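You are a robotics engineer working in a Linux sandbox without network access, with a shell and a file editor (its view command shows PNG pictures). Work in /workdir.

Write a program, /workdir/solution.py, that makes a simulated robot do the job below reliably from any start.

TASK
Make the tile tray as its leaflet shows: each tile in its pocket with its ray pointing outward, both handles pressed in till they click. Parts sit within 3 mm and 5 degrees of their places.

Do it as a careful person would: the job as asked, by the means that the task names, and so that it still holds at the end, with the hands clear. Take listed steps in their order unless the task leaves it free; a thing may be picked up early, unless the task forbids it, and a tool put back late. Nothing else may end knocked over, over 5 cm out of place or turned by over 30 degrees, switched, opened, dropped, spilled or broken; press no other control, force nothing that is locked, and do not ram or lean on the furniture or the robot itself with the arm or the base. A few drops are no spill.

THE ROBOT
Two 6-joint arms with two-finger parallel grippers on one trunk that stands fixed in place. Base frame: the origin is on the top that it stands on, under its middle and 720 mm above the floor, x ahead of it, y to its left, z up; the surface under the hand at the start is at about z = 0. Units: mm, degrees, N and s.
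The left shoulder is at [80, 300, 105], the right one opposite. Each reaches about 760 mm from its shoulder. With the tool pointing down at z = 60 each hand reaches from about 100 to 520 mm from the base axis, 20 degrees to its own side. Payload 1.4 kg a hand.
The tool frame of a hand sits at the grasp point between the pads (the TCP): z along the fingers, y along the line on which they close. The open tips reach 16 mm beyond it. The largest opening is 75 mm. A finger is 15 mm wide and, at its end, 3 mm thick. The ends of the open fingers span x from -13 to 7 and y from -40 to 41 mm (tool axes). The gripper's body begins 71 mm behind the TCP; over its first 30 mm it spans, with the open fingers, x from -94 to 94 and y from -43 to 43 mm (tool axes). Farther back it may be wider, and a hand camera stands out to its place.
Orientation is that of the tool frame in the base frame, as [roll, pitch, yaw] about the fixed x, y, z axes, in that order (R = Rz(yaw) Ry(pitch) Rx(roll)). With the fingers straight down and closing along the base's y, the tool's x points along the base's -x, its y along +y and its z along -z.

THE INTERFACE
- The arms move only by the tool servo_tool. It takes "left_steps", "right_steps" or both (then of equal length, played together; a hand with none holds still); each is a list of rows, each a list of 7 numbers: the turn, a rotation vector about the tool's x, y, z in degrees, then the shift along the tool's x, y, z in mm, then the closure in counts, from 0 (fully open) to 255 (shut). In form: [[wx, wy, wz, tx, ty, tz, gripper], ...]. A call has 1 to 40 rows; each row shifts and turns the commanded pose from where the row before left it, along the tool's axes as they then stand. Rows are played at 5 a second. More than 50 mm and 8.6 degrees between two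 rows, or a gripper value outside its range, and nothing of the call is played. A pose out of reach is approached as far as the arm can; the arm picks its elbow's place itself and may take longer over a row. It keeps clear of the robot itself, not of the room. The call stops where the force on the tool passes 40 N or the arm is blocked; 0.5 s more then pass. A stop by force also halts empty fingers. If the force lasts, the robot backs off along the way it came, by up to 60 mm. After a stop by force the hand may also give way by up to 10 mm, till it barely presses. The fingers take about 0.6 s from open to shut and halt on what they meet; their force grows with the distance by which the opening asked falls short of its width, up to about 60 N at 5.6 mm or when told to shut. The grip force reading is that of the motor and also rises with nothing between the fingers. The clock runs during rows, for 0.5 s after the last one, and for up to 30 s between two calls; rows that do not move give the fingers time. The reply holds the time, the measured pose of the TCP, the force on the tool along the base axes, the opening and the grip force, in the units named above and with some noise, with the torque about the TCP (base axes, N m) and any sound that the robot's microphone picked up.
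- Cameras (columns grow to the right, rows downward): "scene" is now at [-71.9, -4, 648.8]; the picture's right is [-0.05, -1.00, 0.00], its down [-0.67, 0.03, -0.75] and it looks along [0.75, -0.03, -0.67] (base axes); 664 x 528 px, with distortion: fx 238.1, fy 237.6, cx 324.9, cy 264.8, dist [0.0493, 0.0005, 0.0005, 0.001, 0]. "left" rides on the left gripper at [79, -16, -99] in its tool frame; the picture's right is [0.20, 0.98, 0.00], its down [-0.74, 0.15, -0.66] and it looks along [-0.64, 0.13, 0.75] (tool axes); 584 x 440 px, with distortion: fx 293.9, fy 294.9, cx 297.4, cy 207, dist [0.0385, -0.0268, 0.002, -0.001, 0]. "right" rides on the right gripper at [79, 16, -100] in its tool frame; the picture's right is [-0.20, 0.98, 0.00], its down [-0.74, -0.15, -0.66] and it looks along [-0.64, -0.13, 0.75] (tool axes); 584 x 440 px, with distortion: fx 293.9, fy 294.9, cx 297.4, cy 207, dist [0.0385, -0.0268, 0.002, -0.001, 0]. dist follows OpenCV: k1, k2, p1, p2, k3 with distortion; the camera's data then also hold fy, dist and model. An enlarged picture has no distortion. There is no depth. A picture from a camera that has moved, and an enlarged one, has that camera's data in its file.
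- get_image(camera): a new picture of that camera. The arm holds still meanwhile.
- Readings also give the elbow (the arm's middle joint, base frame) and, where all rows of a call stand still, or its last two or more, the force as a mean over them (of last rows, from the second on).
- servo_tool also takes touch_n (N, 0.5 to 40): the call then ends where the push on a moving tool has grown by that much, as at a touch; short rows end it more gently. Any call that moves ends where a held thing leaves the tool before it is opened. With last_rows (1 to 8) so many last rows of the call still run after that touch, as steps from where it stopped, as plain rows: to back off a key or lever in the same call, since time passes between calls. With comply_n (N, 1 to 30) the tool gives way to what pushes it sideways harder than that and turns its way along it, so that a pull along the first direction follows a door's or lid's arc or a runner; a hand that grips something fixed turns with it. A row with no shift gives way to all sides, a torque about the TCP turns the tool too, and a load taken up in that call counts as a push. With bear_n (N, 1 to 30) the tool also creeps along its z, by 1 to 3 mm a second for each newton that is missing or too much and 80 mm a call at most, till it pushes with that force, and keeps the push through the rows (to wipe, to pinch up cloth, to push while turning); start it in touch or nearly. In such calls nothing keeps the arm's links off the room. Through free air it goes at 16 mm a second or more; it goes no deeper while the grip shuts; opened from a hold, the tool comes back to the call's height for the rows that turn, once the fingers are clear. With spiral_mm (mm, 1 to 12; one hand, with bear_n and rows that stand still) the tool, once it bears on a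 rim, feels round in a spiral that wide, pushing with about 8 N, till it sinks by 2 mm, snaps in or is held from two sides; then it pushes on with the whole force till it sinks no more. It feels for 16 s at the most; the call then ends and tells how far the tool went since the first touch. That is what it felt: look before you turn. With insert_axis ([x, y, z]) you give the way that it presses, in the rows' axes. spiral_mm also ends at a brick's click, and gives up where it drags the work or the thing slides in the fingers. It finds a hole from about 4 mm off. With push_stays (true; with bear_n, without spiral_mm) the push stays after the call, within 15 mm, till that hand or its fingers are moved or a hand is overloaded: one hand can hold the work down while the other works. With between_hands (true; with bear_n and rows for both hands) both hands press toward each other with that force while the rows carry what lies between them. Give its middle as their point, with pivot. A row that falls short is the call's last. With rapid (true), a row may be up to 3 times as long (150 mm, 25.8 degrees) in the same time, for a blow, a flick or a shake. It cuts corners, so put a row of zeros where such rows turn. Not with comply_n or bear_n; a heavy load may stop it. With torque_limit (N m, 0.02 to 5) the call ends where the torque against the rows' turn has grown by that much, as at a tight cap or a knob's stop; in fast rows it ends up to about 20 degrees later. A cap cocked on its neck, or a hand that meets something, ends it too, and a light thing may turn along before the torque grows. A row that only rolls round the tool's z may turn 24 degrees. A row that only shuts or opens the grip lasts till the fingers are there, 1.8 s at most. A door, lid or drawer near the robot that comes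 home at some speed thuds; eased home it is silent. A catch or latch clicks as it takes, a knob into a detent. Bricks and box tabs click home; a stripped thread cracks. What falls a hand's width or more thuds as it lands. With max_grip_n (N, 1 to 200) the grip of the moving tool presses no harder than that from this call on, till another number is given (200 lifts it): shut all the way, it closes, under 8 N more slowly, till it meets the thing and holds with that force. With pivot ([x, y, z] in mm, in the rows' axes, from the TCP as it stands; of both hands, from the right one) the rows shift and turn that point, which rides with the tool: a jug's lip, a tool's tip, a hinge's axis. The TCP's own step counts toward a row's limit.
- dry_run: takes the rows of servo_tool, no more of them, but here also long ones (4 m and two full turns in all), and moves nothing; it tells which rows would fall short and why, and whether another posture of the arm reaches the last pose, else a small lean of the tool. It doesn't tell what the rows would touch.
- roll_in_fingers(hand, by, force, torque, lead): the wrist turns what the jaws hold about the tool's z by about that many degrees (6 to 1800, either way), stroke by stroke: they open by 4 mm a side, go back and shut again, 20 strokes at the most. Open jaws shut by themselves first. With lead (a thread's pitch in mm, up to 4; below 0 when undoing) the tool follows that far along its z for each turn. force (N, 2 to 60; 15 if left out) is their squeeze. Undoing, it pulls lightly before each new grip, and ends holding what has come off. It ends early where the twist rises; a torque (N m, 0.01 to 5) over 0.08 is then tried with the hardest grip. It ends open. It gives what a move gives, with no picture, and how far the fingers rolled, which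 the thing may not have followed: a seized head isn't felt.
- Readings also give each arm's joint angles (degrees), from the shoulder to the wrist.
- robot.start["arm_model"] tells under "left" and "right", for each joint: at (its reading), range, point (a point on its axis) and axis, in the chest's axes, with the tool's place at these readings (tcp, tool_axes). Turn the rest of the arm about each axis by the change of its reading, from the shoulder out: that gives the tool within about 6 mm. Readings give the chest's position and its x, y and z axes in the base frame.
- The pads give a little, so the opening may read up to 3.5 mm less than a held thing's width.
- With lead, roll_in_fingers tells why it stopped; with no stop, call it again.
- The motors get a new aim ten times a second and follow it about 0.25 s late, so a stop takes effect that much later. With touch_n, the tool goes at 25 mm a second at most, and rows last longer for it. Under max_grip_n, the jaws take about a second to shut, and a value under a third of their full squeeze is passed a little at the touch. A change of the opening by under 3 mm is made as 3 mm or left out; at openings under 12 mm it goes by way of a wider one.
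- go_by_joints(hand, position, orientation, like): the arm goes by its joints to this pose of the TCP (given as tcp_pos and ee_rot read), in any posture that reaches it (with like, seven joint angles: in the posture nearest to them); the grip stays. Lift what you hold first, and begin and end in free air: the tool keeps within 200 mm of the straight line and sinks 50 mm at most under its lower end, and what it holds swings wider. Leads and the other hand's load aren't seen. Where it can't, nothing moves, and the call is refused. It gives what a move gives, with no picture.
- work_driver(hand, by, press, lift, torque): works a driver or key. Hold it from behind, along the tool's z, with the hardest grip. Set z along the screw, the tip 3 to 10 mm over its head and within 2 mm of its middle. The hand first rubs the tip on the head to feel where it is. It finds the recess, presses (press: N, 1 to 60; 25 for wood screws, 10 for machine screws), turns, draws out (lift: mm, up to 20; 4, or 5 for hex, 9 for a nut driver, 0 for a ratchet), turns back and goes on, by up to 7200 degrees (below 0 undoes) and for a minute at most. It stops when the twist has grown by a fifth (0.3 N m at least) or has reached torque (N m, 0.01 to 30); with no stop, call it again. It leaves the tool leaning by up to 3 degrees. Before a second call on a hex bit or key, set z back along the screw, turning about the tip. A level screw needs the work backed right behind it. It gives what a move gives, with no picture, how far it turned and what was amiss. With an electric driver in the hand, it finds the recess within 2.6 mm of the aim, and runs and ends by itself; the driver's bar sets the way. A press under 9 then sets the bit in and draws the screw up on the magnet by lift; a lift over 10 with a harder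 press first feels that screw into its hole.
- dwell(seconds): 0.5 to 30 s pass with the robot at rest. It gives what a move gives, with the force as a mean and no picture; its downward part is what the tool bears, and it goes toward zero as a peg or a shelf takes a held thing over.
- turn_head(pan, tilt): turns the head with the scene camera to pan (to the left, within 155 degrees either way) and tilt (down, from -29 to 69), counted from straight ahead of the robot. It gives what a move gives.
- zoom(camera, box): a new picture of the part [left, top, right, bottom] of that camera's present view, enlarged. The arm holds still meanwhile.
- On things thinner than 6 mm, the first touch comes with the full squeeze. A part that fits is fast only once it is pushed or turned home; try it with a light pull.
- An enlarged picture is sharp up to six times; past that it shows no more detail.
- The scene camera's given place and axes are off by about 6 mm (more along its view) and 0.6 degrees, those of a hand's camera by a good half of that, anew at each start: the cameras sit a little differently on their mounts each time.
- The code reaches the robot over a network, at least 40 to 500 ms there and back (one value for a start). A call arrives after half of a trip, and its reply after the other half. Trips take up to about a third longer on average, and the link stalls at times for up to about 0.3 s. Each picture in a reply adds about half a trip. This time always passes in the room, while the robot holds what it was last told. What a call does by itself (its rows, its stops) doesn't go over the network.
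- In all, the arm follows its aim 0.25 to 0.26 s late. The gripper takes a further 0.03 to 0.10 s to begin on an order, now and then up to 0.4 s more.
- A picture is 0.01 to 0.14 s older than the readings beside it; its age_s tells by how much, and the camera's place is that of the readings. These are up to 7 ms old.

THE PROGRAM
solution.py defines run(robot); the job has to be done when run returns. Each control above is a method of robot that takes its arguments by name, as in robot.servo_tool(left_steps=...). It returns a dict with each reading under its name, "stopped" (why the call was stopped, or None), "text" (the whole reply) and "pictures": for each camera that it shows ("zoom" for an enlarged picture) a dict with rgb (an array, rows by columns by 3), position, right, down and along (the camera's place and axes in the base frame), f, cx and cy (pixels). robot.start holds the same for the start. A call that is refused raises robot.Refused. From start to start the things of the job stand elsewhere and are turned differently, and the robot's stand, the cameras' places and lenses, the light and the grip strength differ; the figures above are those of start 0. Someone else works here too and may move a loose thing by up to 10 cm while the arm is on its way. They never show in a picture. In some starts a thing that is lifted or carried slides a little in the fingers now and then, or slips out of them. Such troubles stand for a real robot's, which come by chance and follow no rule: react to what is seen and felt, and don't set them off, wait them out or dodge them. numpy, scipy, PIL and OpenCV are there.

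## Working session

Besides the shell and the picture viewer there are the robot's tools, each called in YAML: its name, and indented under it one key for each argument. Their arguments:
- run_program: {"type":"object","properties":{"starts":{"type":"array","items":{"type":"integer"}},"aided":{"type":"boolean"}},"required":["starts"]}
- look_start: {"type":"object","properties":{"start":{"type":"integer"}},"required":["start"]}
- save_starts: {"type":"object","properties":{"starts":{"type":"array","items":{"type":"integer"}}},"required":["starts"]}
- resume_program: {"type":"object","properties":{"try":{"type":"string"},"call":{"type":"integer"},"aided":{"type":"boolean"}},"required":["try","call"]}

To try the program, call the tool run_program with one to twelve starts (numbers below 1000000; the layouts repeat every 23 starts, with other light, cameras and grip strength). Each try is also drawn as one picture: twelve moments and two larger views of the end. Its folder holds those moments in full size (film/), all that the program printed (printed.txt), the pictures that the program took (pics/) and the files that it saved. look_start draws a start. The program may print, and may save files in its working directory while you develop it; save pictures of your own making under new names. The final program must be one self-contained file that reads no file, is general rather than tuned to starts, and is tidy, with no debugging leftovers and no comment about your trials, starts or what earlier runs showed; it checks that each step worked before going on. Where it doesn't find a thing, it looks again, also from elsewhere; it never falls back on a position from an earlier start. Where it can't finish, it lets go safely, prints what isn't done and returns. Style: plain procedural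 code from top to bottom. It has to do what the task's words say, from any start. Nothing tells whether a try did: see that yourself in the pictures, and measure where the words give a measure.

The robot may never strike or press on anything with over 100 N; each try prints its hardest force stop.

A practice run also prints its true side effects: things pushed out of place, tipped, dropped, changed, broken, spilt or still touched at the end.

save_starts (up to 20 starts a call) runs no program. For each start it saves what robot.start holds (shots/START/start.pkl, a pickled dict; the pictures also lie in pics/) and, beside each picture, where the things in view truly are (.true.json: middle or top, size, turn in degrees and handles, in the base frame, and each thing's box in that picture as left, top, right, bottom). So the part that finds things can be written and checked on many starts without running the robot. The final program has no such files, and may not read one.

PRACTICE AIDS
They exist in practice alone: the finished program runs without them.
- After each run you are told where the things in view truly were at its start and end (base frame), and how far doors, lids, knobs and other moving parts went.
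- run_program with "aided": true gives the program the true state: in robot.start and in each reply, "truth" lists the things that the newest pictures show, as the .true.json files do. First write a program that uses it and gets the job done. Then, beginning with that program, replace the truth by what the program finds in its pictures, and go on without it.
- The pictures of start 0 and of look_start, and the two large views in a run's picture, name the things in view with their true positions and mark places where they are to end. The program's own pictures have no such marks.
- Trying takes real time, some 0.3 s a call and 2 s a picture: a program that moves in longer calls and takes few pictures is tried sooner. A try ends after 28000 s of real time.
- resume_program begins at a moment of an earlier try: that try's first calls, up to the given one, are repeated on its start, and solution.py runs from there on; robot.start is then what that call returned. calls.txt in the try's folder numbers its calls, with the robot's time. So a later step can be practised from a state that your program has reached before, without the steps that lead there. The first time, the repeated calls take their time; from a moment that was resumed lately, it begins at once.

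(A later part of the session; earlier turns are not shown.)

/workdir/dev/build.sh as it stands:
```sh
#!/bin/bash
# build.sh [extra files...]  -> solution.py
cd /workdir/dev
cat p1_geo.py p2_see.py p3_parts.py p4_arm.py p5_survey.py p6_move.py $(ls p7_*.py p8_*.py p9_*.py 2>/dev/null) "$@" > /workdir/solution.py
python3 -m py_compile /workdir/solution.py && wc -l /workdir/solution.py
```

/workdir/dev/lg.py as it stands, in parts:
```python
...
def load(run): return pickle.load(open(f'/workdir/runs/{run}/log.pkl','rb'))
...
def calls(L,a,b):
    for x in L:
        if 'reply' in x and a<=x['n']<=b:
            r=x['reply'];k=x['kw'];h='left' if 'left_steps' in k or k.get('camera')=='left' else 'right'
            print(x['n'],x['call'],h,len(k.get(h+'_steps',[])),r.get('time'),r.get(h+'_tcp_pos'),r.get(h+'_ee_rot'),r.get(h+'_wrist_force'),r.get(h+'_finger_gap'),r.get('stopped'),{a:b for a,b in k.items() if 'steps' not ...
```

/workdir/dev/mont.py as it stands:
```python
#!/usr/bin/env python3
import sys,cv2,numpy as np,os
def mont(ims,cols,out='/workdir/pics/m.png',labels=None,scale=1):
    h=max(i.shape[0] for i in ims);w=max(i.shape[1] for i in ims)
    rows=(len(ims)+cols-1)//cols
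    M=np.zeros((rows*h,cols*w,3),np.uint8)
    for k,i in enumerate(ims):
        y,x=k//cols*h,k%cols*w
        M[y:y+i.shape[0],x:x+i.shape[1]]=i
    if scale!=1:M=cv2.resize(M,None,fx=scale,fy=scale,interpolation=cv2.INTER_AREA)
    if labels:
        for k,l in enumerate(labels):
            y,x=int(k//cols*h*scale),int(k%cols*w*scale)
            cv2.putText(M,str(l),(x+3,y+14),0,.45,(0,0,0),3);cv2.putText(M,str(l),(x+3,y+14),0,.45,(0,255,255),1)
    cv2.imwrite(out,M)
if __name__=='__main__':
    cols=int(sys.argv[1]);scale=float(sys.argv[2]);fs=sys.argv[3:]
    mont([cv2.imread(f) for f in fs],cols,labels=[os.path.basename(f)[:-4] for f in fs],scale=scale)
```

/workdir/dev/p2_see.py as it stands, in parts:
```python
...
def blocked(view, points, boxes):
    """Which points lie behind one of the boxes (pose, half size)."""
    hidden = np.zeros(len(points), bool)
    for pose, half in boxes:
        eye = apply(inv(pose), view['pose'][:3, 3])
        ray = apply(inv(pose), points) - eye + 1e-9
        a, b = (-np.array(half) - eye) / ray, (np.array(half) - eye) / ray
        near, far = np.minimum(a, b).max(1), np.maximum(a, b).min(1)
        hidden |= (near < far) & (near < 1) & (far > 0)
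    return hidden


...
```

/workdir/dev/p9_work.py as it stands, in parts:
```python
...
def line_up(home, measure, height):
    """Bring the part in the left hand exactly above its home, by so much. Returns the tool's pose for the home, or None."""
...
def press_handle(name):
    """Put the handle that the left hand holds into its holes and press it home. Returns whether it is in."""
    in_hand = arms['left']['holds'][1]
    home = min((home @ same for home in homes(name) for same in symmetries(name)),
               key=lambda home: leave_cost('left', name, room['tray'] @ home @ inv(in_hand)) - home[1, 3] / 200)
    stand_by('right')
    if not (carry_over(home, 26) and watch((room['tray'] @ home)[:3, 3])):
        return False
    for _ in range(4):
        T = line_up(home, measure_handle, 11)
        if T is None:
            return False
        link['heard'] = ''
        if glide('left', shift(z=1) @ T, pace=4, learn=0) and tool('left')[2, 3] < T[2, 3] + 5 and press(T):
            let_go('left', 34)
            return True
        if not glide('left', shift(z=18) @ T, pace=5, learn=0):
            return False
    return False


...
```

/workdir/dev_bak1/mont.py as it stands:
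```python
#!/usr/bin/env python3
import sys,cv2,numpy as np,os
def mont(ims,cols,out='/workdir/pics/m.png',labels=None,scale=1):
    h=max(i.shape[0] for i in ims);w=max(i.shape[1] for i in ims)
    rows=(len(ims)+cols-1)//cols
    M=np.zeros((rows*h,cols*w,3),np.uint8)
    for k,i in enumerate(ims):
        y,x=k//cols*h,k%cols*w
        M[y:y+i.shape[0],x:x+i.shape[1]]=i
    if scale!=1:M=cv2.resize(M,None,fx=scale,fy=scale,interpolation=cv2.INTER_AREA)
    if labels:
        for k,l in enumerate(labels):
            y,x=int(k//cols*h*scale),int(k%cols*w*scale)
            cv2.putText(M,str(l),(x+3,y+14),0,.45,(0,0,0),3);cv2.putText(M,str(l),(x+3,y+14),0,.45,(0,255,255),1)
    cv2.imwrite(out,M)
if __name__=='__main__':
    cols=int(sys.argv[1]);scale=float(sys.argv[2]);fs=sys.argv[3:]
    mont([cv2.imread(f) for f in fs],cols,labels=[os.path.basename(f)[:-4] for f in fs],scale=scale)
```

run_program:
  starts: [0,1,3,4]
  aided: true

```text
start 0: the program ran to its end; ended at 316 s after 200 calls; force stops 0; side effects: none; picture: runs/017_start0/film.png
truly, at the start (base frame, mm): teal tile middle [320.0, 428.0, 15.0], turned -151.0 degrees; blue tile middle [395.0, 450.0, 15.0], turned 15.0 degrees; purple tile middle [323.0, -307.0, 15.0], turned -133.0 degrees; green tile middle [295.0, -401.0, 15.0], turned 147.0 degrees; yellow tile middle [502.0, 333.0, 15.0], turned -9.0 degrees; pink tile middle [258.0, -225.0, 15.0], turned 65.0 degrees; white tile middle [499.0, 455.0, 15.0], turned -101.0 degrees; orange tile middle [464.0, -260.0, 15.0], turned 5.0 degrees; red tile middle [403.0, 365.0, 15.0], turned -117.0 degrees; tray handle middle [450.0, 109.0, 23.0], turned 178.0 degrees; tray handle middle [395.0, -163.0, 21.0],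 turned 96.0 degrees; tile work board middle [355.0, 245.0, 11.0], turned -90.0 degrees; tile parts board middle [375.0, -340.0, 5.0], turned -90.0 degrees; tray frame middle [310.0, 147.0, 17.0], turned -90.0 degrees; tile tray leaflet middle [644.0, -14.0, 133.0], turned -91.0 degrees
truly, at the end (base frame, mm): teal tile middle [320.0, 428.0, 15.0], turned -151.0 degrees; blue tile middle [395.0, 450.0, 15.0], turned 15.0 degrees; purple tile middle [323.0, -307.0, 15.0], turned -133.0 degrees; green tile middle [295.0, -401.0, 15.0], turned 147.0 degrees; yellow tile middle [502.0, 333.0, 15.0], turned -9.0 degrees; pink tile middle [258.0, -225.0, 15.0], turned 65.0 degrees; white tile middle [499.0, 455.0, 15.0], turned -101.0 degrees; orange tile middle [464.0, -260.0, 15.0], turned 5.0 degrees; red tile middle [403.0, 365.0, 15.0], turned -118.0 degrees; tray handle middle [310.0, 245.0, 36.0], turned -90.0 degrees; tray handle middle [310.0, 49.0, 36.0], turned -89.0 degrees; tray frame middle [310.0, 147.0, 17.0], turned -90.0 degrees; tile work board middle [355.0, 245.0, 11.0], turned -90.0 degrees; tile parts board middle [375.0, -340.0, 5.0], turned -90.0 degrees; tile tray leaflet middle [644.0, -14.0, 133.0], turned -91.0 degrees

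start 1: the program ran to its end; ended at 346 s after 221 calls; force stops 0; side effects: none; picture: runs/017_start1/film.png
truly, at the start (base frame, mm): teal tile middle [463.0, 465.0, 15.0], turned 99.0 degrees; purple tile middle [281.0, -464.0, 15.0], turned -105.0 degrees; green tile middle [366.0, -292.0, 15.0], turned 86.0 degrees; yellow tile middle [386.0, 480.0, 12.0], turned -178.0 degrees; pink tile middle [240.0, -182.0, 5.0], turned 172.0 degrees; white tile middle [466.0, 376.0, 15.0], turned -106.0 degrees; orange tile middle [371.0, -420.0, 15.0], turned 164.0 degrees; red tile middle [344.0, 319.0, 15.0], turned -14.0 degrees; tray handle middle [470.0, 230.0, 33.0], turned 0.0 degrees; tray handle middle [485.0, 46.0, 16.0], turned -27.0 degrees; tile work board middle [355.0, 245.0, 11.0], turned -90.0 degrees; tile parts board middle [391.0, -385.0, 5.0], turned -89.0 degrees; tray frame middle [310.0, 147.0, 17.0], turned -90.0 degrees; tile tray leaflet middle [640.0, 10.0, 133.0], turned -90.0 degrees
truly, at the end (base frame, mm): teal tile middle [463.0, 465.0, 15.0], turned 99.0 degrees; blue tile middle [243.0, 473.0, 14.0], turned -162.0 degrees; purple tile middle [281.0, -464.0, 15.0], turned -105.0 degrees; green tile middle [366.0, -292.0, 15.0], turned 86.0 degrees; yellow tile middle [386.0, 480.0, 12.0], turned -179.0 degrees; pink tile middle [240.0, -182.0, 5.0], turned 172.0 degrees; white tile middle [466.0, 376.0, 15.0], turned -106.0 degrees; orange tile middle [371.0, -420.0, 15.0], turned 164.0 degrees; red tile middle [344.0, 319.0, 15.0], turned -14.0 degrees; tray handle middle [310.0, 245.0, 36.0], turned -90.0 degrees; tray handle middle [310.0, 49.0, 36.0], turned -89.0 degrees; tray frame middle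 [310.0, 147.0, 17.0], turned -90.0 degrees; tile work board middle [355.0, 245.0, 11.0], turned -90.0 degrees; tile parts board middle [391.0, -385.0, 5.0], turned -89.0 degrees; tile tray leaflet middle [640.0, 10.0, 133.0], turned -90.0 degrees

start 3: the program ran to its end; ended at 334 s after 192 calls; force stops 0; side effects: none; picture: runs/017_start3/film.png
truly, at the start (base frame, mm): teal tile middle [211.0, 509.0, 15.0], turned 170.0 degrees; blue tile middle [357.0, 497.0, 15.0], turned -17.0 degrees; purple tile middle [279.0, -393.0, 15.0], turned 166.0 degrees; green tile middle [334.0, -303.0, 15.0], turned 21.0 degrees; yellow tile middle [451.0, 446.0, 15.0], turned 149.0 degrees; pink tile middle [431.0, -336.0, 15.0], turned -67.0 degrees; white tile middle [331.0, 408.0, 15.0], turned 163.0 degrees; orange tile middle [400.0, -212.0, 15.0], turned 13.0 degrees; red tile middle [226.0, 377.0, 15.0], turned 12.0 degrees; tray handle middle [353.0, 44.0, 6.0], turned 91.0 degrees; tray handle middle [422.0, 185.0, 16.0], turned -82.0 degrees; tile parts board middle [321.0, -327.0, 5.0], turned -94.0 degrees; tile work board middle [305.0, 295.0, 11.0], turned -90.0 degrees; tray frame middle [260.0, 197.0, 17.0], turned -90.0 degrees; tile tray leaflet middle [597.0, 62.0, 133.0], turned -90.0 degrees
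truly, at the end (base frame, mm): teal tile middle [211.0, 509.0, 15.0], turned 170.0 degrees; blue tile middle [357.0, 497.0, 15.0], turned -17.0 degrees; purple tile middle [279.0, -393.0, 15.0], turned 166.0 degrees; green tile middle [334.0, -303.0, 15.0], turned 21.0 degrees; yellow tile middle [451.0, 446.0, 15.0], turned 149.0 degrees; pink tile middle [431.0, -336.0, 15.0], turned -67.0 degrees; white tile middle [331.0, 408.0, 15.0], turned 163.0 degrees; orange tile middle [400.0, -212.0, 15.0], turned 13.0 degrees; red tile middle [226.0, 377.0, 15.0], turned 12.0 degrees; tray handle middle [260.0, 295.0, 36.0], turned -90.0 degrees; tray handle middle [260.0, 99.0, 36.0], turned -89.0 degrees; tray frame middle [260.0, 197.0, 17.0], turned -90.0 degrees; tile work board middle [305.0, 295.0, 11.0], turned -90.0 degrees; tile parts board middle [321.0, -327.0, 5.0], turned -94.0 degrees; tile tray leaflet middle [597.0, 62.0, 133.0], turned -90.0 degrees

start 4: the program ran to its end; ended at 339 s after 187 calls; force stops 0; side effects: none; picture: runs/017_start4/film.png
truly, at the start (base frame, mm): teal tile middle [224.0, 582.0, 12.0], turned 5.0 degrees; blue tile middle [384.0, 579.0, 13.0], turned -154.0 degrees; purple tile middle [463.0, -233.0, 15.0], turned -171.0 degrees; green tile middle [284.0, -245.0, 15.0], turned 143.0 degrees; yellow tile middle [516.0, 513.0, 13.0], turned -104.0 degrees; pink tile middle [390.0, -160.0, 15.0], turned 60.0 degrees; white tile middle [365.0, 445.0, 15.0], turned 3.0 degrees; orange tile middle [461.0, -153.0, 15.0], turned 82.0 degrees; red tile middle [276.0, 430.0, 15.0], turned -18.0 degrees; tray handle middle [452.0, 191.0, 23.0], turned -125.0 degrees; tray handle middle [399.0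, 26.0, 6.0], turned -148.0 degrees; tile parts board middle [343.0, -253.0, 5.0], turned -100.0 degrees; tile work board middle [355.0, 345.0, 11.0], turned -90.0 degrees; tray frame middle [310.0, 247.0, 17.0], turned -90.0 degrees; order tray middle [430.0, 980.0, 195.0], turned -90.0 degrees
truly, at the end (base frame, mm): teal tile middle [224.0, 582.0, 12.0], turned 5.0 degrees; blue tile middle [384.0, 579.0, 13.0], turned -154.0 degrees; purple tile middle [463.0, -233.0, 15.0], turned -171.0 degrees; green tile middle [284.0, -245.0, 15.0], turned 143.0 degrees; yellow tile middle [516.0, 513.0, 13.0], turned -104.0 degrees; pink tile middle [390.0, -160.0, 15.0], turned 60.0 degrees; white tile middle [365.0, 445.0, 15.0], turned 3.0 degrees; orange tile middle [461.0, -153.0, 15.0], turned 82.0 degrees; red tile middle [276.0, 430.0, 15.0], turned -18.0 degrees; tray handle middle [310.0, 149.0, 36.0], turned -89.0 degrees; tray handle middle [310.0, 345.0, 36.0], turned -90.0 degrees; tray frame middle [310.0, 247.0, 17.0], turned -90.0 degrees; tile work board middle [355.0, 345.0, 11.0], turned -90.0 degrees; tile parts board middle [343.0, -253.0, 5.0], turned -100.0 degrees; tile tray leaflet middle [647.0, 97.0, 133.0], turned -90.0 degrees
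```

```bash
cd /workdir; for s in 0 3; do echo == $s; grep -v "^ *$" runs/017_start$s/printed.txt | cut -c1-260; done; for s in 1 4; do echo == $s;  grep -v "^ *$" runs/017_start$s/printed.txt | grep -E "MARGIN|FAIL|PRESS|UNLOAD|STOP|plan|TEXT|offer" | cut -c1-200; done
```

```text
== 0
[8 18s] survey 11 missing []
[25 57s] cal left [-0.2 -0.2  3.3  0.4  0.4  0.8 13.5 -3.3 11.7 -0.  -0.  -0.1] [1.5 2.3 1.3]
[39 81s] cal right [ -0.8  -0.6   0.1  -2.8   3.2   0.4 -17.9  -6.6  -0.6   0.2  -0.   -0. ] [-0.1 -2.4  0.7]
[43 88s]   examine left first handle [ 1.1 -2.7  0.1 -0.7 -0.9]
[43 88s] plan first handle [435.  101.9  16.4] yaw 87 tilt 110 ('left', 'set aside', 10.8, 40, array([-36. , -14. , -15.7]), 30)
[46 93s]   examine left first handle [-1.  -1.8  2.  -1.2  2.2]
[50 100s]   grip True 9.0 [-0.4  0.1  0.5  0.1  0.1  0. ]
[55 110s]   let go; lag [-0.9 -0.3  3.7 -0.1  0.   0. ]
[62 122s]   examine right first handle [-1.8 -0.8  0.3 -0.3  1.8]
[62 122s] plan first handle [220.3 -46.8   6.3] yaw 180 tilt 92 ('right', 'hand over', 0.1, 40, array([ 16.5, -12.5,   0. ]), 2)
[65 127s]   examine right first handle [-1.4 -1.5 -0.8 -0.3 -1. ]
[68 132s]   grip True 11.9 [ 0.3 -0.7 -0.7  0.2  0.  -0.2]
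[71 136s]     best_handle 1 0.0 [ 0.  0.  0.  0. -0.  0.]
[75 142s]     best_handle 2 1.36 [  5.2 -10.7   2.   -0.    0.6   1.7]
[75 142s]     best_handle 2 1.37 [ 0.  -0.1 -0.1 -0.   0.3 -0.4]
[75 142s]   offer [  5.2 -10.6   1.9  -0.2   0.9   1.4]
[87 153s] MARGIN +xyz -xyz [99, 99, 99, 99, 99, 99] [ 39.5  15.4 -16. ] every row is in reach
[88 155s]   grip True 11.2 [ 1.4  2.   0.4 -0.4  0.3 -0.2]
[90 159s]   hand_over True
[96 170s]     best_handle 2 1.95 [ 2.7  0.  -3.3  0.2  0.1 -0.1]
[96 170s]   measure [-1.7  1.7 -1.4  0.2 -0.   0. ] slid [ 2.7  0.  -3.3  0.2  0.1 -0.1] at [ 2.2 93.9 40.6 -0.4  0.  -0.3] true [([312.0, 241.0, 65.0], -90.0, 1), ([395.0, -163.0, 21.0], 96.0, 180)] [310.0, 147.0, 17.0]
[102 177s]     best_handle 2 1.93 [ 0.6 -0.  -0.2  0.3 -0.1  0. ]
[102 177s]   measure [-3.7 -0.  -1.1  0.3 -0.1 -0.2] slid [ 0.6 -0.  -0.2  0.3 -0.1  0. ] at [ 1.  99.6 22.6 -0.5  0.1  0.3] true [([311.0, 247.0, 47.0], -89.0, 1), ([395.0, -163.0, 21.0], 96.0, 180)] [310.0, 147.0, 17.0]
[106 180s]     best_handle 2 1.94 [ 0.2 -0.1 -0.2  0.2 -0.1  0. ]
[106 180s]   measure [-3.8  0.2 -1.1  0.3 -0.1 -0.2] slid [ 0.2 -0.1 -0.2  0.2 -0.1  0. ] at [ 0.  97.6 22.7 -0.2 -0.1 -0. ] true [([310.0, 245.0, 47.0], -90.0, 0), ([395.0, -163.0, 21.0], 96.0, 180)] [310.0, 147.0, 17.0]
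[106 180s]   line_up True
[110 187s] TEXT heard: snap
[111 188s] PRESS True [-0.6 -0.3  0.4 -0.2 -0.2 -0.1] [1.2, 1.4, 11.3] [([310.0, 245.0, 36.0], -90.0, 0), ([395.0, -163.0, 21.0], 96.0, 180)]
[111 188s]   let go; lag [-0.2 -0.1  1.   0.  -0.  -0. ]
[118 197s]   examine right second handle [-3.2 -1.1  2.1 -0.3 -1.1]
[118 197s] plan second handle [ 390.1 -169.1    7.1] yaw 6 tilt 179 ('right', 'set aside', 8.8, 28, array([  1.5,  -0. , -12.5]), 1)
[121 202s]   examine right second handle [-3.  -0.8  0.1 -0.4 -0.9]
[131 221s]   grip True 11.2 [-0.5  0.3 -0.7 -0.   0.  -0. ]
[136 230s]   let go; lag [ 0.3 -1.   0.2  0.1  0.3  0.1]
[142 238s]   examine right second handle [-1.6 -2.3  0.   0.   3.1]
[142 238s] plan second handle [223.7 -59.3   6.7] yaw 179 tilt 93 ('right', 'hand over', 0.2, 40, array([ 16.5, -12.5,   0. ]), 3)
[145 243s]   examine right second handle [-1.1 -2.4 -1.1  0.1 -1.3]
[148 248s]   grip True 11.9 [-0.2  2.4 -1.  -0.4 -0.5 -0.3]
[151 253s]     best_handle 1 0.0 [ 0.  0.  0. -0.  0.  0.]
[155 259s]     best_handle 2 1.39 [ 4.8 -8.9  3.   0.2  0.5  2.1]
[155 259s]     best_handle 2 1.44 [ 0.4 -0.1  0.  -0.4  0.2 -0.5]
[155 259s]   offer [ 4.8 -8.9  2.5 -0.3  0.8  1.6]
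[166 270s] MARGIN +xyz -xyz [99, 99, 99, 99, 99, 99] [ 40.5  15.3 -15.3] every row is in reach
[167 272s]   grip True 11.2 [ 0.7  1.7  1.2 -0.3 -0.  -0.3]
[169 275s]   hand_over True
[175 285s]     best_handle 2 1.86 [ 1.4 -0.1 -3.3  0.2  0.5  0.5]
[175 285s]   measure [-0.9 -1.3 -0.2 -0.2  0.  -0.1] slid [ 1.4 -0.1 -3.3  0.2  0.5  0.5] at [  2.2 -99.8  40.4  -0.5   0.1  -0.7] true [([310.0, 245.0, 36.0], -90.0, 0), ([312.0, 47.0, 65.0], -90.0, 1)] [310.0, 147.0, 17.0]
[180 290s]     best_handle 2 1.93 [ 0.7 -0.3 -0.7  0.1 -0.6  0.2]
[180 290s]   measure [-2.  -1.   0.4 -0.2  0.1 -0.1] slid [ 0.7 -0.3 -0.7  0.1 -0.6  0.2] at [  0.9 -98.4  23.2  -0.3  -0.9  -0.1] true [([310.0, 245.0, 36.0], -90.0, 0), ([311.0, 49.0, 47.0], -89.0, 1)] [310.0, 147.0, 17.0]
[186 298s]     best_handle 2 1.92 [-0.3 -0.1  0.5 -0.1  0.2  0.2]
[186 298s]   measure [-2.  -1.1  0.  -0.2  0.  -0.2] slid [-0.3 -0.1  0.5 -0.1  0.2  0.2] at [  0.9 -98.   23.6   0.1   0.   -0.4] true [([310.0, 245.0, 36.0], -90.0, 0), ([311.0, 49.0, 48.0], -89.0, 0)] [310.0, 147.0, 17.0]
[191 303s]     best_handle 2 1.79 [-0.4  0.2  0.8 -0.2  1.   0.1]
[191 303s]   measure [-1.8 -1.2  0.1 -0.2  0.1 -0.1] slid [-0.4  0.2  0.8 -0.2  1.   0.1] at [ -0.5 -97.4  23.5   0.2   0.8  -0.1] true [([310.0, 245.0, 36.0], -90.0, 0), ([310.0, 50.0, 49.0], -89.0, 0)] [310.0, 147.0, 17.0]
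[191 303s]   line_up True
[196 310s] TEXT heard: snap
[197 312s] PRESS True [-0.5  0.2 -0.7 -0.4 -0.1 -0.5] [2.4, -0.2, 10.5] [([310.0, 245.0, 36.0], -90.0, 0), ([310.0, 49.0, 36.0], -89.0, 0)]
[197 312s]   let go; lag [-0.7  0.1  1.2 -0.2 -0.1 -0.1]
[200 316s] end; cpu 15
== 3
[8 18s] survey 11 missing []
[25 58s] cal left [-0.6 -0.5  0.1 -4.5 -0.9  0.7 -9.7  2.9  1.7  0.1  0.1 -0. ] [1.3 0.6 6.4]
[39 83s] cal right [-1.8  0.4  0.3  1.9  1.5  4.6  4.   3.   0.7 -0.4  0.2 -0.2] [2.2 1.4 0.3]
[43 92s]   examine left first handle [-1.1 -3.6  0.4  0.5  0.7]
[43 92s] plan first handle [360.3  22.4   7.2] yaw -179 tilt 91 ('right', 'set aside', 6.0, 40, array([ -1.5, -12.5,   0. ]), 2)
[47 101s]   examine right first handle [-5.1 -2.3 -3.4  0.6  1.7]
[52 108s]   grip True 12.0 [-1.5  5.7  1.8 -1.1 -0.3  0.1]
[54 113s] STOPPED stopped in row 9 (right hand): the held thing left the tool; the commanded pose is now the measured one
[55 115s] UNLOAD right first handle 0.0
[60 123s]   examine left first handle [-4.3  0.3  6.6 -0.7 -0.9]
[60 123s] plan first handle [217.9 -24.    7.3] yaw 139 tilt 89 ('right', 'hand over', 0.0, 40, array([ 16.5, -12.5,   0. ]), 2)
[64 134s]   examine right first handle [-4.6  1.1 -1.1  0.1 -2. ]
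[67 140s]   grip True 12.3 [-0.2  0.9 -0.4  0.1  0.  -0.3]
[70 147s]     best_handle 1 0.0 [0. 0. 0. 0. 0. 0.]
[74 153s]     best_handle 2 1.38 [ 1.8 -4.1  2.6  0.2  0.6  1.9]
[74 153s]     best_handle 2 1.36 [-0.   0.2  0.2 -0.  -0.4  0.5]
[74 153s]   offer [ 1.8 -3.7  2.7  0.1  0.2  2.4]
[84 162s] MARGIN +xyz -xyz [99, 99, 99, 99, 99, 99] [31.7 -8.7 24.1] every row is in reach
[85 164s]   grip True 11.2 [ 0.7  1.7 -0.1 -0.3  0.  -0.1]
[87 168s]   hand_over True
[93 180s]     best_handle 2 1.79 [ 2.2 -0.  -2.   0.3  2.9  0.6]
[93 180s]   measure [-1.2  1.6 -1.   0.4  0.2  0.1] slid [ 2.2 -0.  -2.   0.3  2.9  0.6] at [ 3.  95.9 40.  -0.4  2.2 -0.6] true [([263.0, 293.0, 64.0], -90.0, 3), ([422.0, 185.0, 16.0], -82.0, 90)] [260.0, 197.0, 17.0]
[102 194s]     best_handle 2 1.86 [ 0.1 -0.1 -0.7 -0.   0.2 -0.7]
[102 194s]   measure [-1.5  0.9 -0.8  0.3  0.2 -0.3] slid [ 0.1 -0.1 -0.7 -0.   0.2 -0.7] at [-0.1 98.8 24.1 -0.   0.1  1. ] true [([260.0, 296.0, 48.0], -89.0, 0), ([422.0, 185.0, 16.0], -82.0, 90)] [260.0, 197.0, 17.0]
[106 197s]     best_handle 2 1.86 [-0.2 -0.2  0.2  0.1  0.1 -0.4]
[106 197s]   measure [-1.5  0.6 -1.   0.3  0.2 -0.3] slid [-0.2 -0.2  0.2  0.1  0.1 -0.4] at [ 0.1 98.2 23.6 -0.1  0.1  0.2] true [([260.0, 296.0, 47.0], -90.0, 0), ([422.0, 185.0, 16.0], -82.0, 90)] [260.0, 197.0, 17.0]
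[106 197s]   line_up True
[111 205s] TEXT heard: snap
[112 206s] PRESS True [-0.4 -0.6 -0.1  0.1 -0.5  0.1] [0.5, -0.1, 18.3] [([260.0, 295.0, 36.0], -90.0, 0), ([422.0, 185.0, 16.0], -80.0, 90)]
[112 206s]   let go; lag [-0.4 -0.1  0.2  0.1 -0.1  0. ]
[119 218s]   examine left second handle [-1.5 -2.8  3.7 -2.3  0.3]
[119 218s] plan second handle [426.2 194.   16.6] yaw -171 tilt 90 ('left', 'set aside', 12.2, 28, array([ 36. , -14. , -15.7]), 10)
[122 223s]   examine left second handle [ 0.3 -3.6  1.3 -1.8  2.9]
[131 241s]   grip True 9.2 [ 0.8  0.1 -0.2  0.2 -0.2 -0.1]
[136 251s]   let go; lag [ 0.1  0.2  3.6 -0.4 -0.3 -0.2]
[142 257s]   examine left second handle [-4.3 -1.2  3.1 -0.4  0.9]
[142 257s] plan second handle [219.8  -1.2   6.3] yaw 180 tilt 91 ('right', 'hand over', 0.0, 40, array([ 16.5, -12.5,   0. ]), 1)
[146 267s]   examine right second handle [-7.6 -0.9 -0.9  0.  -1.3]
[150 274s]   grip True 12.3 [-0.5 -0.2 -0.7  0.2 -0.  -0.4]
[153 279s]     best_handle 1 0.0 [ 0.  0.  0.  0.  0. -0.]
[157 284s]     best_handle 2 1.4 [ 5.1 -4.3  4.6 -0.5  0.4  0.9]
[157 284s]     best_handle 2 1.36 [ 0.1  0.1  0.2  0.6 -0.3  0.5]
[157 284s]   offer [ 5.1 -3.9  4.8  0.1  0.1  1.4]
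[166 291s] MARGIN +xyz -xyz [99, 99, 99, 99, 99, 99] [28.6 -7.7 23.9] every row is in reach
[167 294s]   grip True 11.2 [ 0.9  1.7  0.1 -0.3  0.1 -0.1]
[169 298s]   hand_over True
[175 308s]     best_handle 2 1.9 [ 2.8  0.6 -2.3  0.4  0.3  0.9]
[175 308s]   measure [-0.9 -0.3  0.3 -0.1  0.  -0.1] slid [ 2.8  0.6 -2.3  0.4  0.3  0.9] at [  1.7 -99.1  41.8  -0.7  -0.6  -0.9] true [([260.0, 295.0, 36.0], -90.0, 0), ([262.0, 98.0, 66.0], -90.0, 1)] [260.0, 197.0, 17.0]
[183 320s]     best_handle 2 1.83 [ 0.2 -0.6 -0.1  0.2 -0.  -0.2]
[183 320s]   measure [-1.3 -0.8  0.3 -0.1  0.  -0.2] slid [ 0.2 -0.6 -0.1  0.2 -0.  -0.2] at [  0.2 -98.4  22.8  -0.3   0.3   0.5] true [([260.0, 295.0, 36.0], -90.0, 0), ([260.0, 99.0, 47.0], -89.0, 1)] [260.0, 197.0, 17.0]
[183 320s]   line_up True
[188 328s] TEXT heard: snap
[189 329s] PRESS True [-0.4 -0.5 -0.3 -0.1 -0.4 -0.2] [1.1, 0.3, 13.1] [([260.0, 295.0, 36.0], -90.0, 0), ([260.0, 99.0, 36.0], -89.0, 0)]
[189 329s]   let go; lag [-0.1  0.2  0.4  0.  -0.   0. ]
[192 334s] end; cpu 13
== 1
[43 88s] plan first handle [472.  231.6  46.1] yaw -90 tilt 0 ('left', 'fit', 0.5, 40, array([-6.5,  0. , 10.5]), 0)
[72 132s] TEXT heard: snap
[73 134s] PRESS True [-0.4 -0.2 -0.4 -0.1 -0.4 -0.1] [2.2, -0.1, 11.9] [([310.0, 245.0, 36.0], -90.0, 0), ([485.0, 46.0, 16.0], -26.0, 90)]
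[80 145s] plan second handle [499.1  37.   15.8] yaw -120 tilt 90 ('right', 'set aside', 12.3, 28, array([ 36. , -13.5, -21.3]), 10)
[96 181s] STOPPED stopped in row 11 (right hand): the held thing left the tool; the commanded pose is now the measured one
[97 182s] UNLOAD right second handle 0.0
[101 186s] plan second handle [434.6   1.1   7.4] yaw 14 tilt 178 ('right', 'set aside', 10.2, 28, array([ -1.3,  -0. , -13.5]), 12)
[120 220s] plan second handle [220.  -64.6   6.2] yaw -180 tilt 93 ('right', 'hand over', 1.9, 40, array([ 16.5, -12.5,   0. ]), 3)
[133 242s]   offer [ 4.1 -5.8  3.1  0.9 -0.2  3.7]
[144 252s] MARGIN +xyz -xyz [99, 99, 99, 99, 99, 99] [29.6 -4.2 19.8] every row is in reach
[217 340s] TEXT heard: snap
[218 341s] PRESS True [-0.2  0.5 -0.9 -0.5 -0.6 -0.3] [1.9, 0.2, 12.8] [([310.0, 245.0, 36.0], -90.0, 0), ([310.0, 49.0, 36.0], -89.0, 0)]
== 4
[43 96s] plan first handle [413.8  18.4   7.6] yaw 121 tilt 91 ('right', 'hand over', 2.7, 40, array([ 19.3, -13. ,   0. ]), 8)
[59 128s]   offer [ 8.1 -4.5  5.1  0.8 -0.8 -0.2]
[70 140s] MARGIN +xyz -xyz [99, 99, 99, 99, 99, 99] [27.3  4.  26.6] every row is in reach
[100 192s] TEXT heard: snap
[101 193s] PRESS True [-0.2 -0.1  0.2  0.1  0.2 -0.1] [1.2, 1.0, 10.6] [([452.0, 191.0, 23.0], -125.0, 90), ([310.0, 345.0, 36.0], -90.0, 0)]
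[108 205s] plan second handle [440.9 184.6  23.4] yaw 55 tilt 90 ('left', 'set aside', 8.6, 28, array([ -1.3, -13.5,   0. ]), 19)
[131 247s] plan second handle [216.   12.8   6.3] yaw -179 tilt 91 ('right', 'hand over', 0.0, 40, array([ 16.5, -12.5,   0. ]), 1)
[146 276s]   offer [ 6.5 -6.2  7.7  0.2  0.3  1.4]
[156 285s] MARGIN +xyz -xyz [99, 99, 99, 99, 99, 99] [31.   5.5 18.8] every row is in reach
[183 332s] TEXT heard: snap
[184 334s] PRESS True [-0.  -0.6  0.3 -0.1 -0.1 -0.1] [0.9, 0.0, 11.3] [([310.0, 149.0, 36.0], -89.0, 0), ([310.0, 345.0, 36.0], -90.0, 0)]
```

```bash
cd /workdir; grep -v "^ *$" runs/017_start1/printed.txt | cut -c1-230 | sed -n '4,200p' | grep -v best_handle
```

```text
[43 88s]   examine left first handle [ 0.  -1.4 -1.9 -0.2  0.5]
[43 88s] plan first handle [472.  231.6  46.1] yaw -90 tilt 0 ('left', 'fit', 0.5, 40, array([-6.5,  0. , 10.5]), 0)
[46 95s]   examine left first handle [ 0.  -0.4 -3.   0.   1.4]
[50 102s]   grip True 11.2 [-0.6 -0.9 -1.   0.  -0.  -0.1]
[56 112s]   measure [-3.4  0.4 -1.8  0.3  0.2 -0.3] slid [ 2.   0.4 -0.1  0.1 -0.5  0.3] at [ 0.8 98.2 38.2 -0.4 -0.8  0.4] true [([311.0, 245.0, 63.0], -89.0, 1), ([485.0, 46.0, 16.0], -26.0, 90)] [310.0, 147.0, 17.0]
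[62 119s]   measure [-4.   0.5 -2.   0.4  0.3 -0.4] slid [-0.3 -0.4  0.2  0.5 -0.1  0.4] at [ 0.6 97.3 22.6 -0.4 -0.1 -0.1] true [([311.0, 244.0, 47.0], -90.0, 0), ([485.0, 46.0, 16.0], -26.0, 90)] [310.0, 147.0, 17.0]
[68 126s]   measure [-4.2  0.5 -2.   0.3  0.3 -0.3] slid [ 0.2 -0.   0.1  0.2  0.1 -0.2] at [-0.1 97.8 22.6 -0.2  0.1  0.4] true [([310.0, 245.0, 47.0], -89.0, 0), ([485.0, 46.0, 16.0], -26.0, 90)] [310.0, 147.0, 17.0]
[68 126s]   line_up True
[72 132s] TEXT heard: snap
[73 134s] PRESS True [-0.4 -0.2 -0.4 -0.1 -0.4 -0.1] [2.2, -0.1, 11.9] [([310.0, 245.0, 36.0], -90.0, 0), ([485.0, 46.0, 16.0], -26.0, 90)]
[73 134s]   let go; lag [-0.2  0.2  0.4 -0.1 -0.   0. ]
[80 145s]   examine left second handle [-0.8 -4.4  1.2 -4.3 -0.1]
[80 145s] plan second handle [499.1  37.   15.8] yaw -120 tilt 90 ('right', 'set aside', 12.3, 28, array([ 36. , -13.5, -21.3]), 10)
[84 156s]   examine right second handle [-2.2  0.1  0.5 -4.2 -0.8]
[94 176s]   grip True 9.3 [-1.1  1.2 -0.9 -0.5 -0.1 -0.3]
[96 181s] STOPPED stopped in row 11 (right hand): the held thing left the tool; the commanded pose is now the measured one
[97 182s] UNLOAD right second handle 0.0
[101 186s]   examine right second handle [-54.7 -49.3  -0.1 -73.   88.1]
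[101 186s] plan second handle [434.6   1.1   7.4] yaw 14 tilt 178 ('right', 'set aside', 10.2, 28, array([ -1.3,  -0. , -13.5]), 12)
[104 190s]   examine right second handle [-55.5 -48.9   2.  -71.8  89.1]
[109 200s]   grip True 11.2 [-0.6  0.1  0.4  0.2 -0.3 -0.1]
[114 209s]   let go; lag [-0.5 -0.2 -0.7  0.1  0.3 -0.2]
[120 220s]   examine right second handle [-3.9 -2.6  1.5  0.4  3. ]
[120 220s] plan second handle [220.  -64.6   6.2] yaw -180 tilt 93 ('right', 'hand over', 1.9, 40, array([ 16.5, -12.5,   0. ]), 3)
[123 226s]   examine right second handle [-4.9 -2.7 -1.7  0.3 -1.1]
[126 231s]   grip True 12.1 [ 0.8 -0.3  0.3 -0.   0.1 -0.3]
[133 242s]   offer [ 4.1 -5.8  3.1  0.9 -0.2  3.7]
[144 252s] MARGIN +xyz -xyz [99, 99, 99, 99, 99, 99] [29.6 -4.2 19.8] every row is in reach
[145 254s]   grip True 11.2 [ 1.7  2.9  0.4 -0.5  0.2 -0.1]
[147 257s]   hand_over True
[153 268s]   measure [-1.5 -1.9  1.  -0.3 -0.1 -0.3] slid [ 1.3  1.3 -5.4  0.7  1.7  1.8] at [  5.4 -97.8  40.8  -0.6   0.6  -1.2] true [([310.0, 245.0, 36.0], -90.0, 0), ([315.0, 47.0, 66.0], -89.0, 1)] [310.0, 147.0, 17.0]
[159 275s]   measure [-2.  -1.6  0.9 -0.3 -0.2 -0.3] slid [ 0.1 -0.5  0.7 -0.1  0.2  0. ] at [  0.1 -98.9  23.2   0.    0.3   0.2] true [([310.0, 245.0, 36.0], -90.0, 0), ([310.0, 47.0, 49.0], -88.0, 0)] [310.0, 147.0, 17.0]
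[164 280s]   measure [-2.  -1.4  0.9 -0.3 -0.2 -0.3] slid [ 0.1  0.1 -0.2 -0.   0.1  0. ] at [ -0.1 -98.5  22.9  -0.4   0.2   0.2] true [([310.0, 245.0, 36.0], -90.0, 0), ([310.0, 48.0, 48.0], -88.0, 0)] [310.0, 147.0, 17.0]
[164 280s]   line_up True
[169 285s]   measure [-1.9 -1.5  1.1 -0.3 -0.1 -0.2] slid [ 0.1 -0.6 -0.6  0.2 -0.5  0.1] at [ -2.2 -99.5  27.5   0.1  -0.4  -0.7] true [([310.0, 245.0, 36.0], -90.0, 0), ([308.0, 46.0, 52.0], -89.0, 1)] [310.0, 147.0, 17.0]
[175 292s]   measure [-2.1 -1.6  0.8 -0.3 -0.2 -0.3] slid [-0.1  0.5  0.7 -0.1  0.5 -0.1] at [  0.7 -97.   22.3  -0.2   0.2   0.4] true [([310.0, 245.0, 36.0], -90.0, 0), ([311.0, 49.0, 48.0], -88.0, 0)] [310.0, 147.0, 17.0]
[179 295s]   measure [-2.  -1.5  1.  -0.3 -0.2 -0.3] slid [ 0.3 -0.3  0.3 -0.1  0.3 -0.1] at [ -0.4 -98.6  23.2   0.3   0.3   0.3] true [([310.0, 245.0, 36.0], -90.0, 0), ([309.0, 48.0, 49.0], -88.0, 1)] [310.0, 147.0, 17.0]
[185 303s]   measure [-2.1 -1.7  1.  -0.3 -0.2 -0.3] slid [ 0.  -0.2 -0.4  0.1 -0.1 -0.1] at [  0.  -97.7  22.6   0.2   0.2   0.1] true [([310.0, 245.0, 36.0], -90.0, 0), ([310.0, 49.0, 48.0], -88.0, 1)] [310.0, 147.0, 17.0]
[185 303s]   line_up True
[190 307s]   measure [-2.  -1.4  1.1 -0.3 -0.1 -0.2] slid [-0.1 -0.1 -0.6 -0.  -0.4 -0.1] at [  0.2 -98.8  26.7   0.1  -0.2  -0.3] true [([310.0, 245.0, 36.0], -90.0, 0), ([310.0, 47.0, 51.0], -89.0, 1)] [310.0, 147.0, 17.0]
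[195 312s]   measure [-2.  -1.6  0.8 -0.3 -0.2 -0.3] slid [-0.3 -0.3  0.4 -0.3  0.5 -0.4] at [ -0.1 -98.3  23.2   0.1   0.5   0.7] true [([310.0, 245.0, 36.0], -90.0, 0), ([310.0, 49.0, 48.0], -88.0, 0)] [310.0, 147.0, 17.0]
[201 320s]   measure [-2.  -1.8  0.9 -0.4 -0.1 -0.3] slid [-0.2  0.4 -1.   0.4  0.4  0.8] at [ -0.1 -97.5  24.7  -0.3   0.1  -0.9] true [([310.0, 245.0, 36.0], -90.0, 0), ([310.0, 49.0, 49.0], -89.0, 0)] [310.0, 147.0, 17.0]
[207 327s]   measure [-2.1 -1.7  0.8 -0.3 -0.2 -0.3] slid [ 0.8 -0.3  0.8 -0.1 -0.8 -0.6] at [ -0.3 -98.4  22.    0.1  -1.    0.5] true [([310.0, 245.0, 36.0], -90.0, 0), ([310.0, 48.0, 47.0], -88.0, 1)] [310.0, 147.0, 17.0]
[211 331s]   measure [-2.  -1.5  0.8 -0.3 -0.2 -0.3] slid [-0.7  0.3  0.5  0.   0.3  0.1] at [  0.1 -97.4  22.9   0.2   0.6  -0. ] true [([310.0, 245.0, 36.0], -90.0, 0), ([310.0, 49.0, 48.0], -89.0, 1)] [310.0, 147.0, 17.0]
[211 331s]   line_up True
[217 340s] TEXT heard: snap
[218 341s] PRESS True [-0.2  0.5 -0.9 -0.5 -0.6 -0.3] [1.9, 0.2, 12.8] [([310.0, 245.0, 36.0], -90.0, 0), ([310.0, 49.0, 36.0], -89.0, 0)]
[218 341s]   let go; lag [ 0.3  0.3  1.  -0.1  0.1 -0.1]
[221 346s] end; cpu 15
```

```bash
cd /workdir/dev; cat > /tmp/a.py <<'E'
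import sys; sys.path.insert(0,'/workdir/dev')
exec(open('/workdir/dev/lg.py').read())
L=load('017_start1')
calls(L,158,167);calls(L,180,188);calls(L,208,218)
for x in L:
    if 'reply' in x and x['n'] in (165,186): print(np.array(x['kw']['left_steps']), x['reply']['text'][:600])
E
python3 /tmp/a.py
```

```text
158 zoom left 0 None None None None None None {}
159 zoom right 0 None None None None None None {}
160 servo_tool left 7 278.3 [297.3, 54.9, 71.6] [177.1, 0.8, -177.7] [-0.1, 0.4, -0.2] 11.2 None {}
161 servo_tool left 7 280.4 [297.0, 54.9, 69.7] [177.4, 0.5, -177.3] [0.7, 1.1, 0.8] 11.2 None {}
162 zoom left 0 None None None None None None {}
163 zoom left 0 None None None None None None {}
164 zoom right 0 None None None None None None {}
165 servo_tool left 4 283.1 [296.0, 55.2, 66.2] [177.0, 0.7, -177.7] [1.1, -0.6, 7.1] 11.2 None {}
166 servo_tool left 5 284.8 [295.1, 54.7, 74.1] [176.8, 0.6, -178.0] [-1.0, 0.8, 0.5] 11.2 None {}
167 zoom left 0 None None None None None None {}
180 servo_tool left 7 298.7 [298.0, 55.9, 68.7] [177.1, 1.0, -177.6] [1.4, -1.0, 0.5] 11.2 None {}
181 servo_tool left 7 300.8 [296.4, 55.4, 70.3] [177.3, 1.1, -177.7] [1.2, 0.3, 0.6] 11.2 None {}
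182 servo_tool left 7 302.9 [297.3, 56.0, 69.4] [176.8, 0.8, -177.6] [0.5, 0.2, 0.4] 11.2 None {}
183 zoom left 0 None None None None None None {}
184 zoom left 0 None None None None None None {}
185 zoom right 0 None None None None None None {}
186 servo_tool left 4 305.6 [297.6, 54.9, 66.2] [177.0, 0.9, -177.9] [1.7, -1.0, 7.0] 11.2 None {}
187 servo_tool left 5 307.3 [297.4, 55.5, 73.2] [176.9, 0.7, -178.0] [0.3, 1.1, 0.1] 11.2 None {}
188 zoom left 0 None None None None None None {}
208 servo_tool left 7 330.7 [297.2, 56.4, 69.9] [176.8, 0.3, -177.9] [-0.7, -0.6, 0.3] 11.2 None {}
209 zoom left 0 None None None None None None {}
210 zoom left 0 None None None None None None {}
211 zoom right 0 None None None None None None {}
212 servo_tool left 4 333.3 [296.9, 55.9, 60.3] [177.0, 1.1, -178.2] [1.1, 0.2, 1.5] 11.2 None {}
213 servo_tool left 3 334.6 [297.1, 55.9, 58.4] [177.0, 1.2, -178.2] [1.0, 0.6, 4.8] 11.2 None {}
214 servo_tool left 3 335.9 [297.0, 55.8, 58.3] [177.0, 1.2, -178.2] [1.5, -0.3, 7.9] 11.2 None {}
215 servo_tool left 3 337.2 [296.9, 55.8, 58.0] [177.1, 1.3, -178.2] [1.5, -0.4, 11.1] 11.2 None {}
216 servo_tool left 2 338.3 [296.9, 55.7, 57.8] [177.2, 1.4, -178.2] [2.4, 0.2, 12.7] 11.2 None {}
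217 servo_tool left 3 339.6 [296.7, 55.8, 56.5] [177.5, 1.6, -178.1] [1.9, 0.2, 12.8] 11.2 None {}
218 servo_tool left 5 341.3 [297.0, 56.1, 57.5] [177.6, 1.5, -178.2] [-0.1, -0.2, -0.2] 11.2 None {}
[[ -0.21  -0.12   0.15  -0.05   0.02   3.24 255.  ]
 [ -0.    -0.02  -0.    -0.06  -0.22   3.43 255.  ]
 [ -0.    -0.02  -0.    -0.06  -0.22   3.43 255.  ]
 [ -0.    -0.     0.    -0.    -0.     0.   255.  ]] time: 283.1
left_tcp_pos: [296.0, 55.2, 66.2]
left_ee_rot: [177.0, 0.7, -177.7]
left_wrist_force: [1.1, -0.6, 7.1]
left_torque: [-0.02, 0.15, 0.01]
left_finger_gap: 11.2
left_grasp_force: 59.7
left_joint angles: [42.1, 24.2, 0.0, 88.5, 68.9, 92.6, 44.4]
left_elbow: [155.1, 214.0, 346.0]
right_tcp_pos: [286.5, -173.0, 176.1]
right_ee_rot: [172.7, 31.0, -100.8]
right_wrist_force: [0.3, 0.2, 0.1]
right_torque: [-0.01, -0.04, -0.01]
right_finger_gap: 75.0
right_grasp_force: 0.1
right_joint angles: [17.8, -6.4, 0.0, 99.6, 77.8, 59.4, -60.9]
right_elbow: [51.0, -303.1, 367.1]
left joints allow a tur
[[  0.12  -0.1    0.02   0.04  -0.36   3.1  255.  ]
 [ -0.03   0.03   0.03   0.02  -0.24   3.48 255.  ]
 [ -0.03   0.03   0.03   0.01  -0.24   3.48 255.  ]
 [ -0.     0.    -0.     0.     0.     0.   255.  ]] time: 305.6
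left_tcp_pos: [297.6, 54.9, 66.2]
left_ee_rot: [177.0, 0.9, -177.9]
left_wrist_force: [1.7, -1.0, 7.0]
left_torque: [0.02, 0.13, 0.0]
left_finger_gap: 11.2
left_grasp_force: 59.1
left_joint angles: [42.1, 24.3, 0.0, 88.2, 68.8, 92.8, 44.3]
left_elbow: [155.9, 214.2, 346.1]
right_tcp_pos: [286.1, -172.6, 176.7]
right_ee_rot: [172.8, 31.0, -100.6]
right_wrist_force: [1.2, 0.4, 0.2]
right_torque: [-0.02, 0.0, -0.01]
right_finger_gap: 75.0
right_grasp_force: 0.0
right_joint angles: [17.9, -6.4, 0.0, 99.6, 77.8, 59.4, -61.0]
right_elbow: [51.0, -303.1, 367.1]
left joints allow a turn ab
```

```bash
cd /workdir/dev; python3 - <<'E'
import re
s=open('p2_see.py').read()
s=s.replace('''    """Which points lie behind one of the boxes (pose, half size)."""''','''    """Which points lie behind one of the boxes (pose, half size); a box around the camera hides nothing."""''')
s=s.replace("hidden |= (near < far) & (near < 1) & (far > 0)","hidden |= (near < far) & (near < 1) & (near > 0)")
open('p2_see.py','w').write(s)
s=open('p9_work.py').read()
s=s.replace("""    for _ in range(4):
        T = line_up(home, measure_handle, 11)""","""    for _ in range(7):
        T = line_up(home, measure_handle, 11)""")
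open('p9_work.py','w').write(s)
E
./build.sh dbg.py dbg2.py
```

```text
1675 /workdir/solution.py
```

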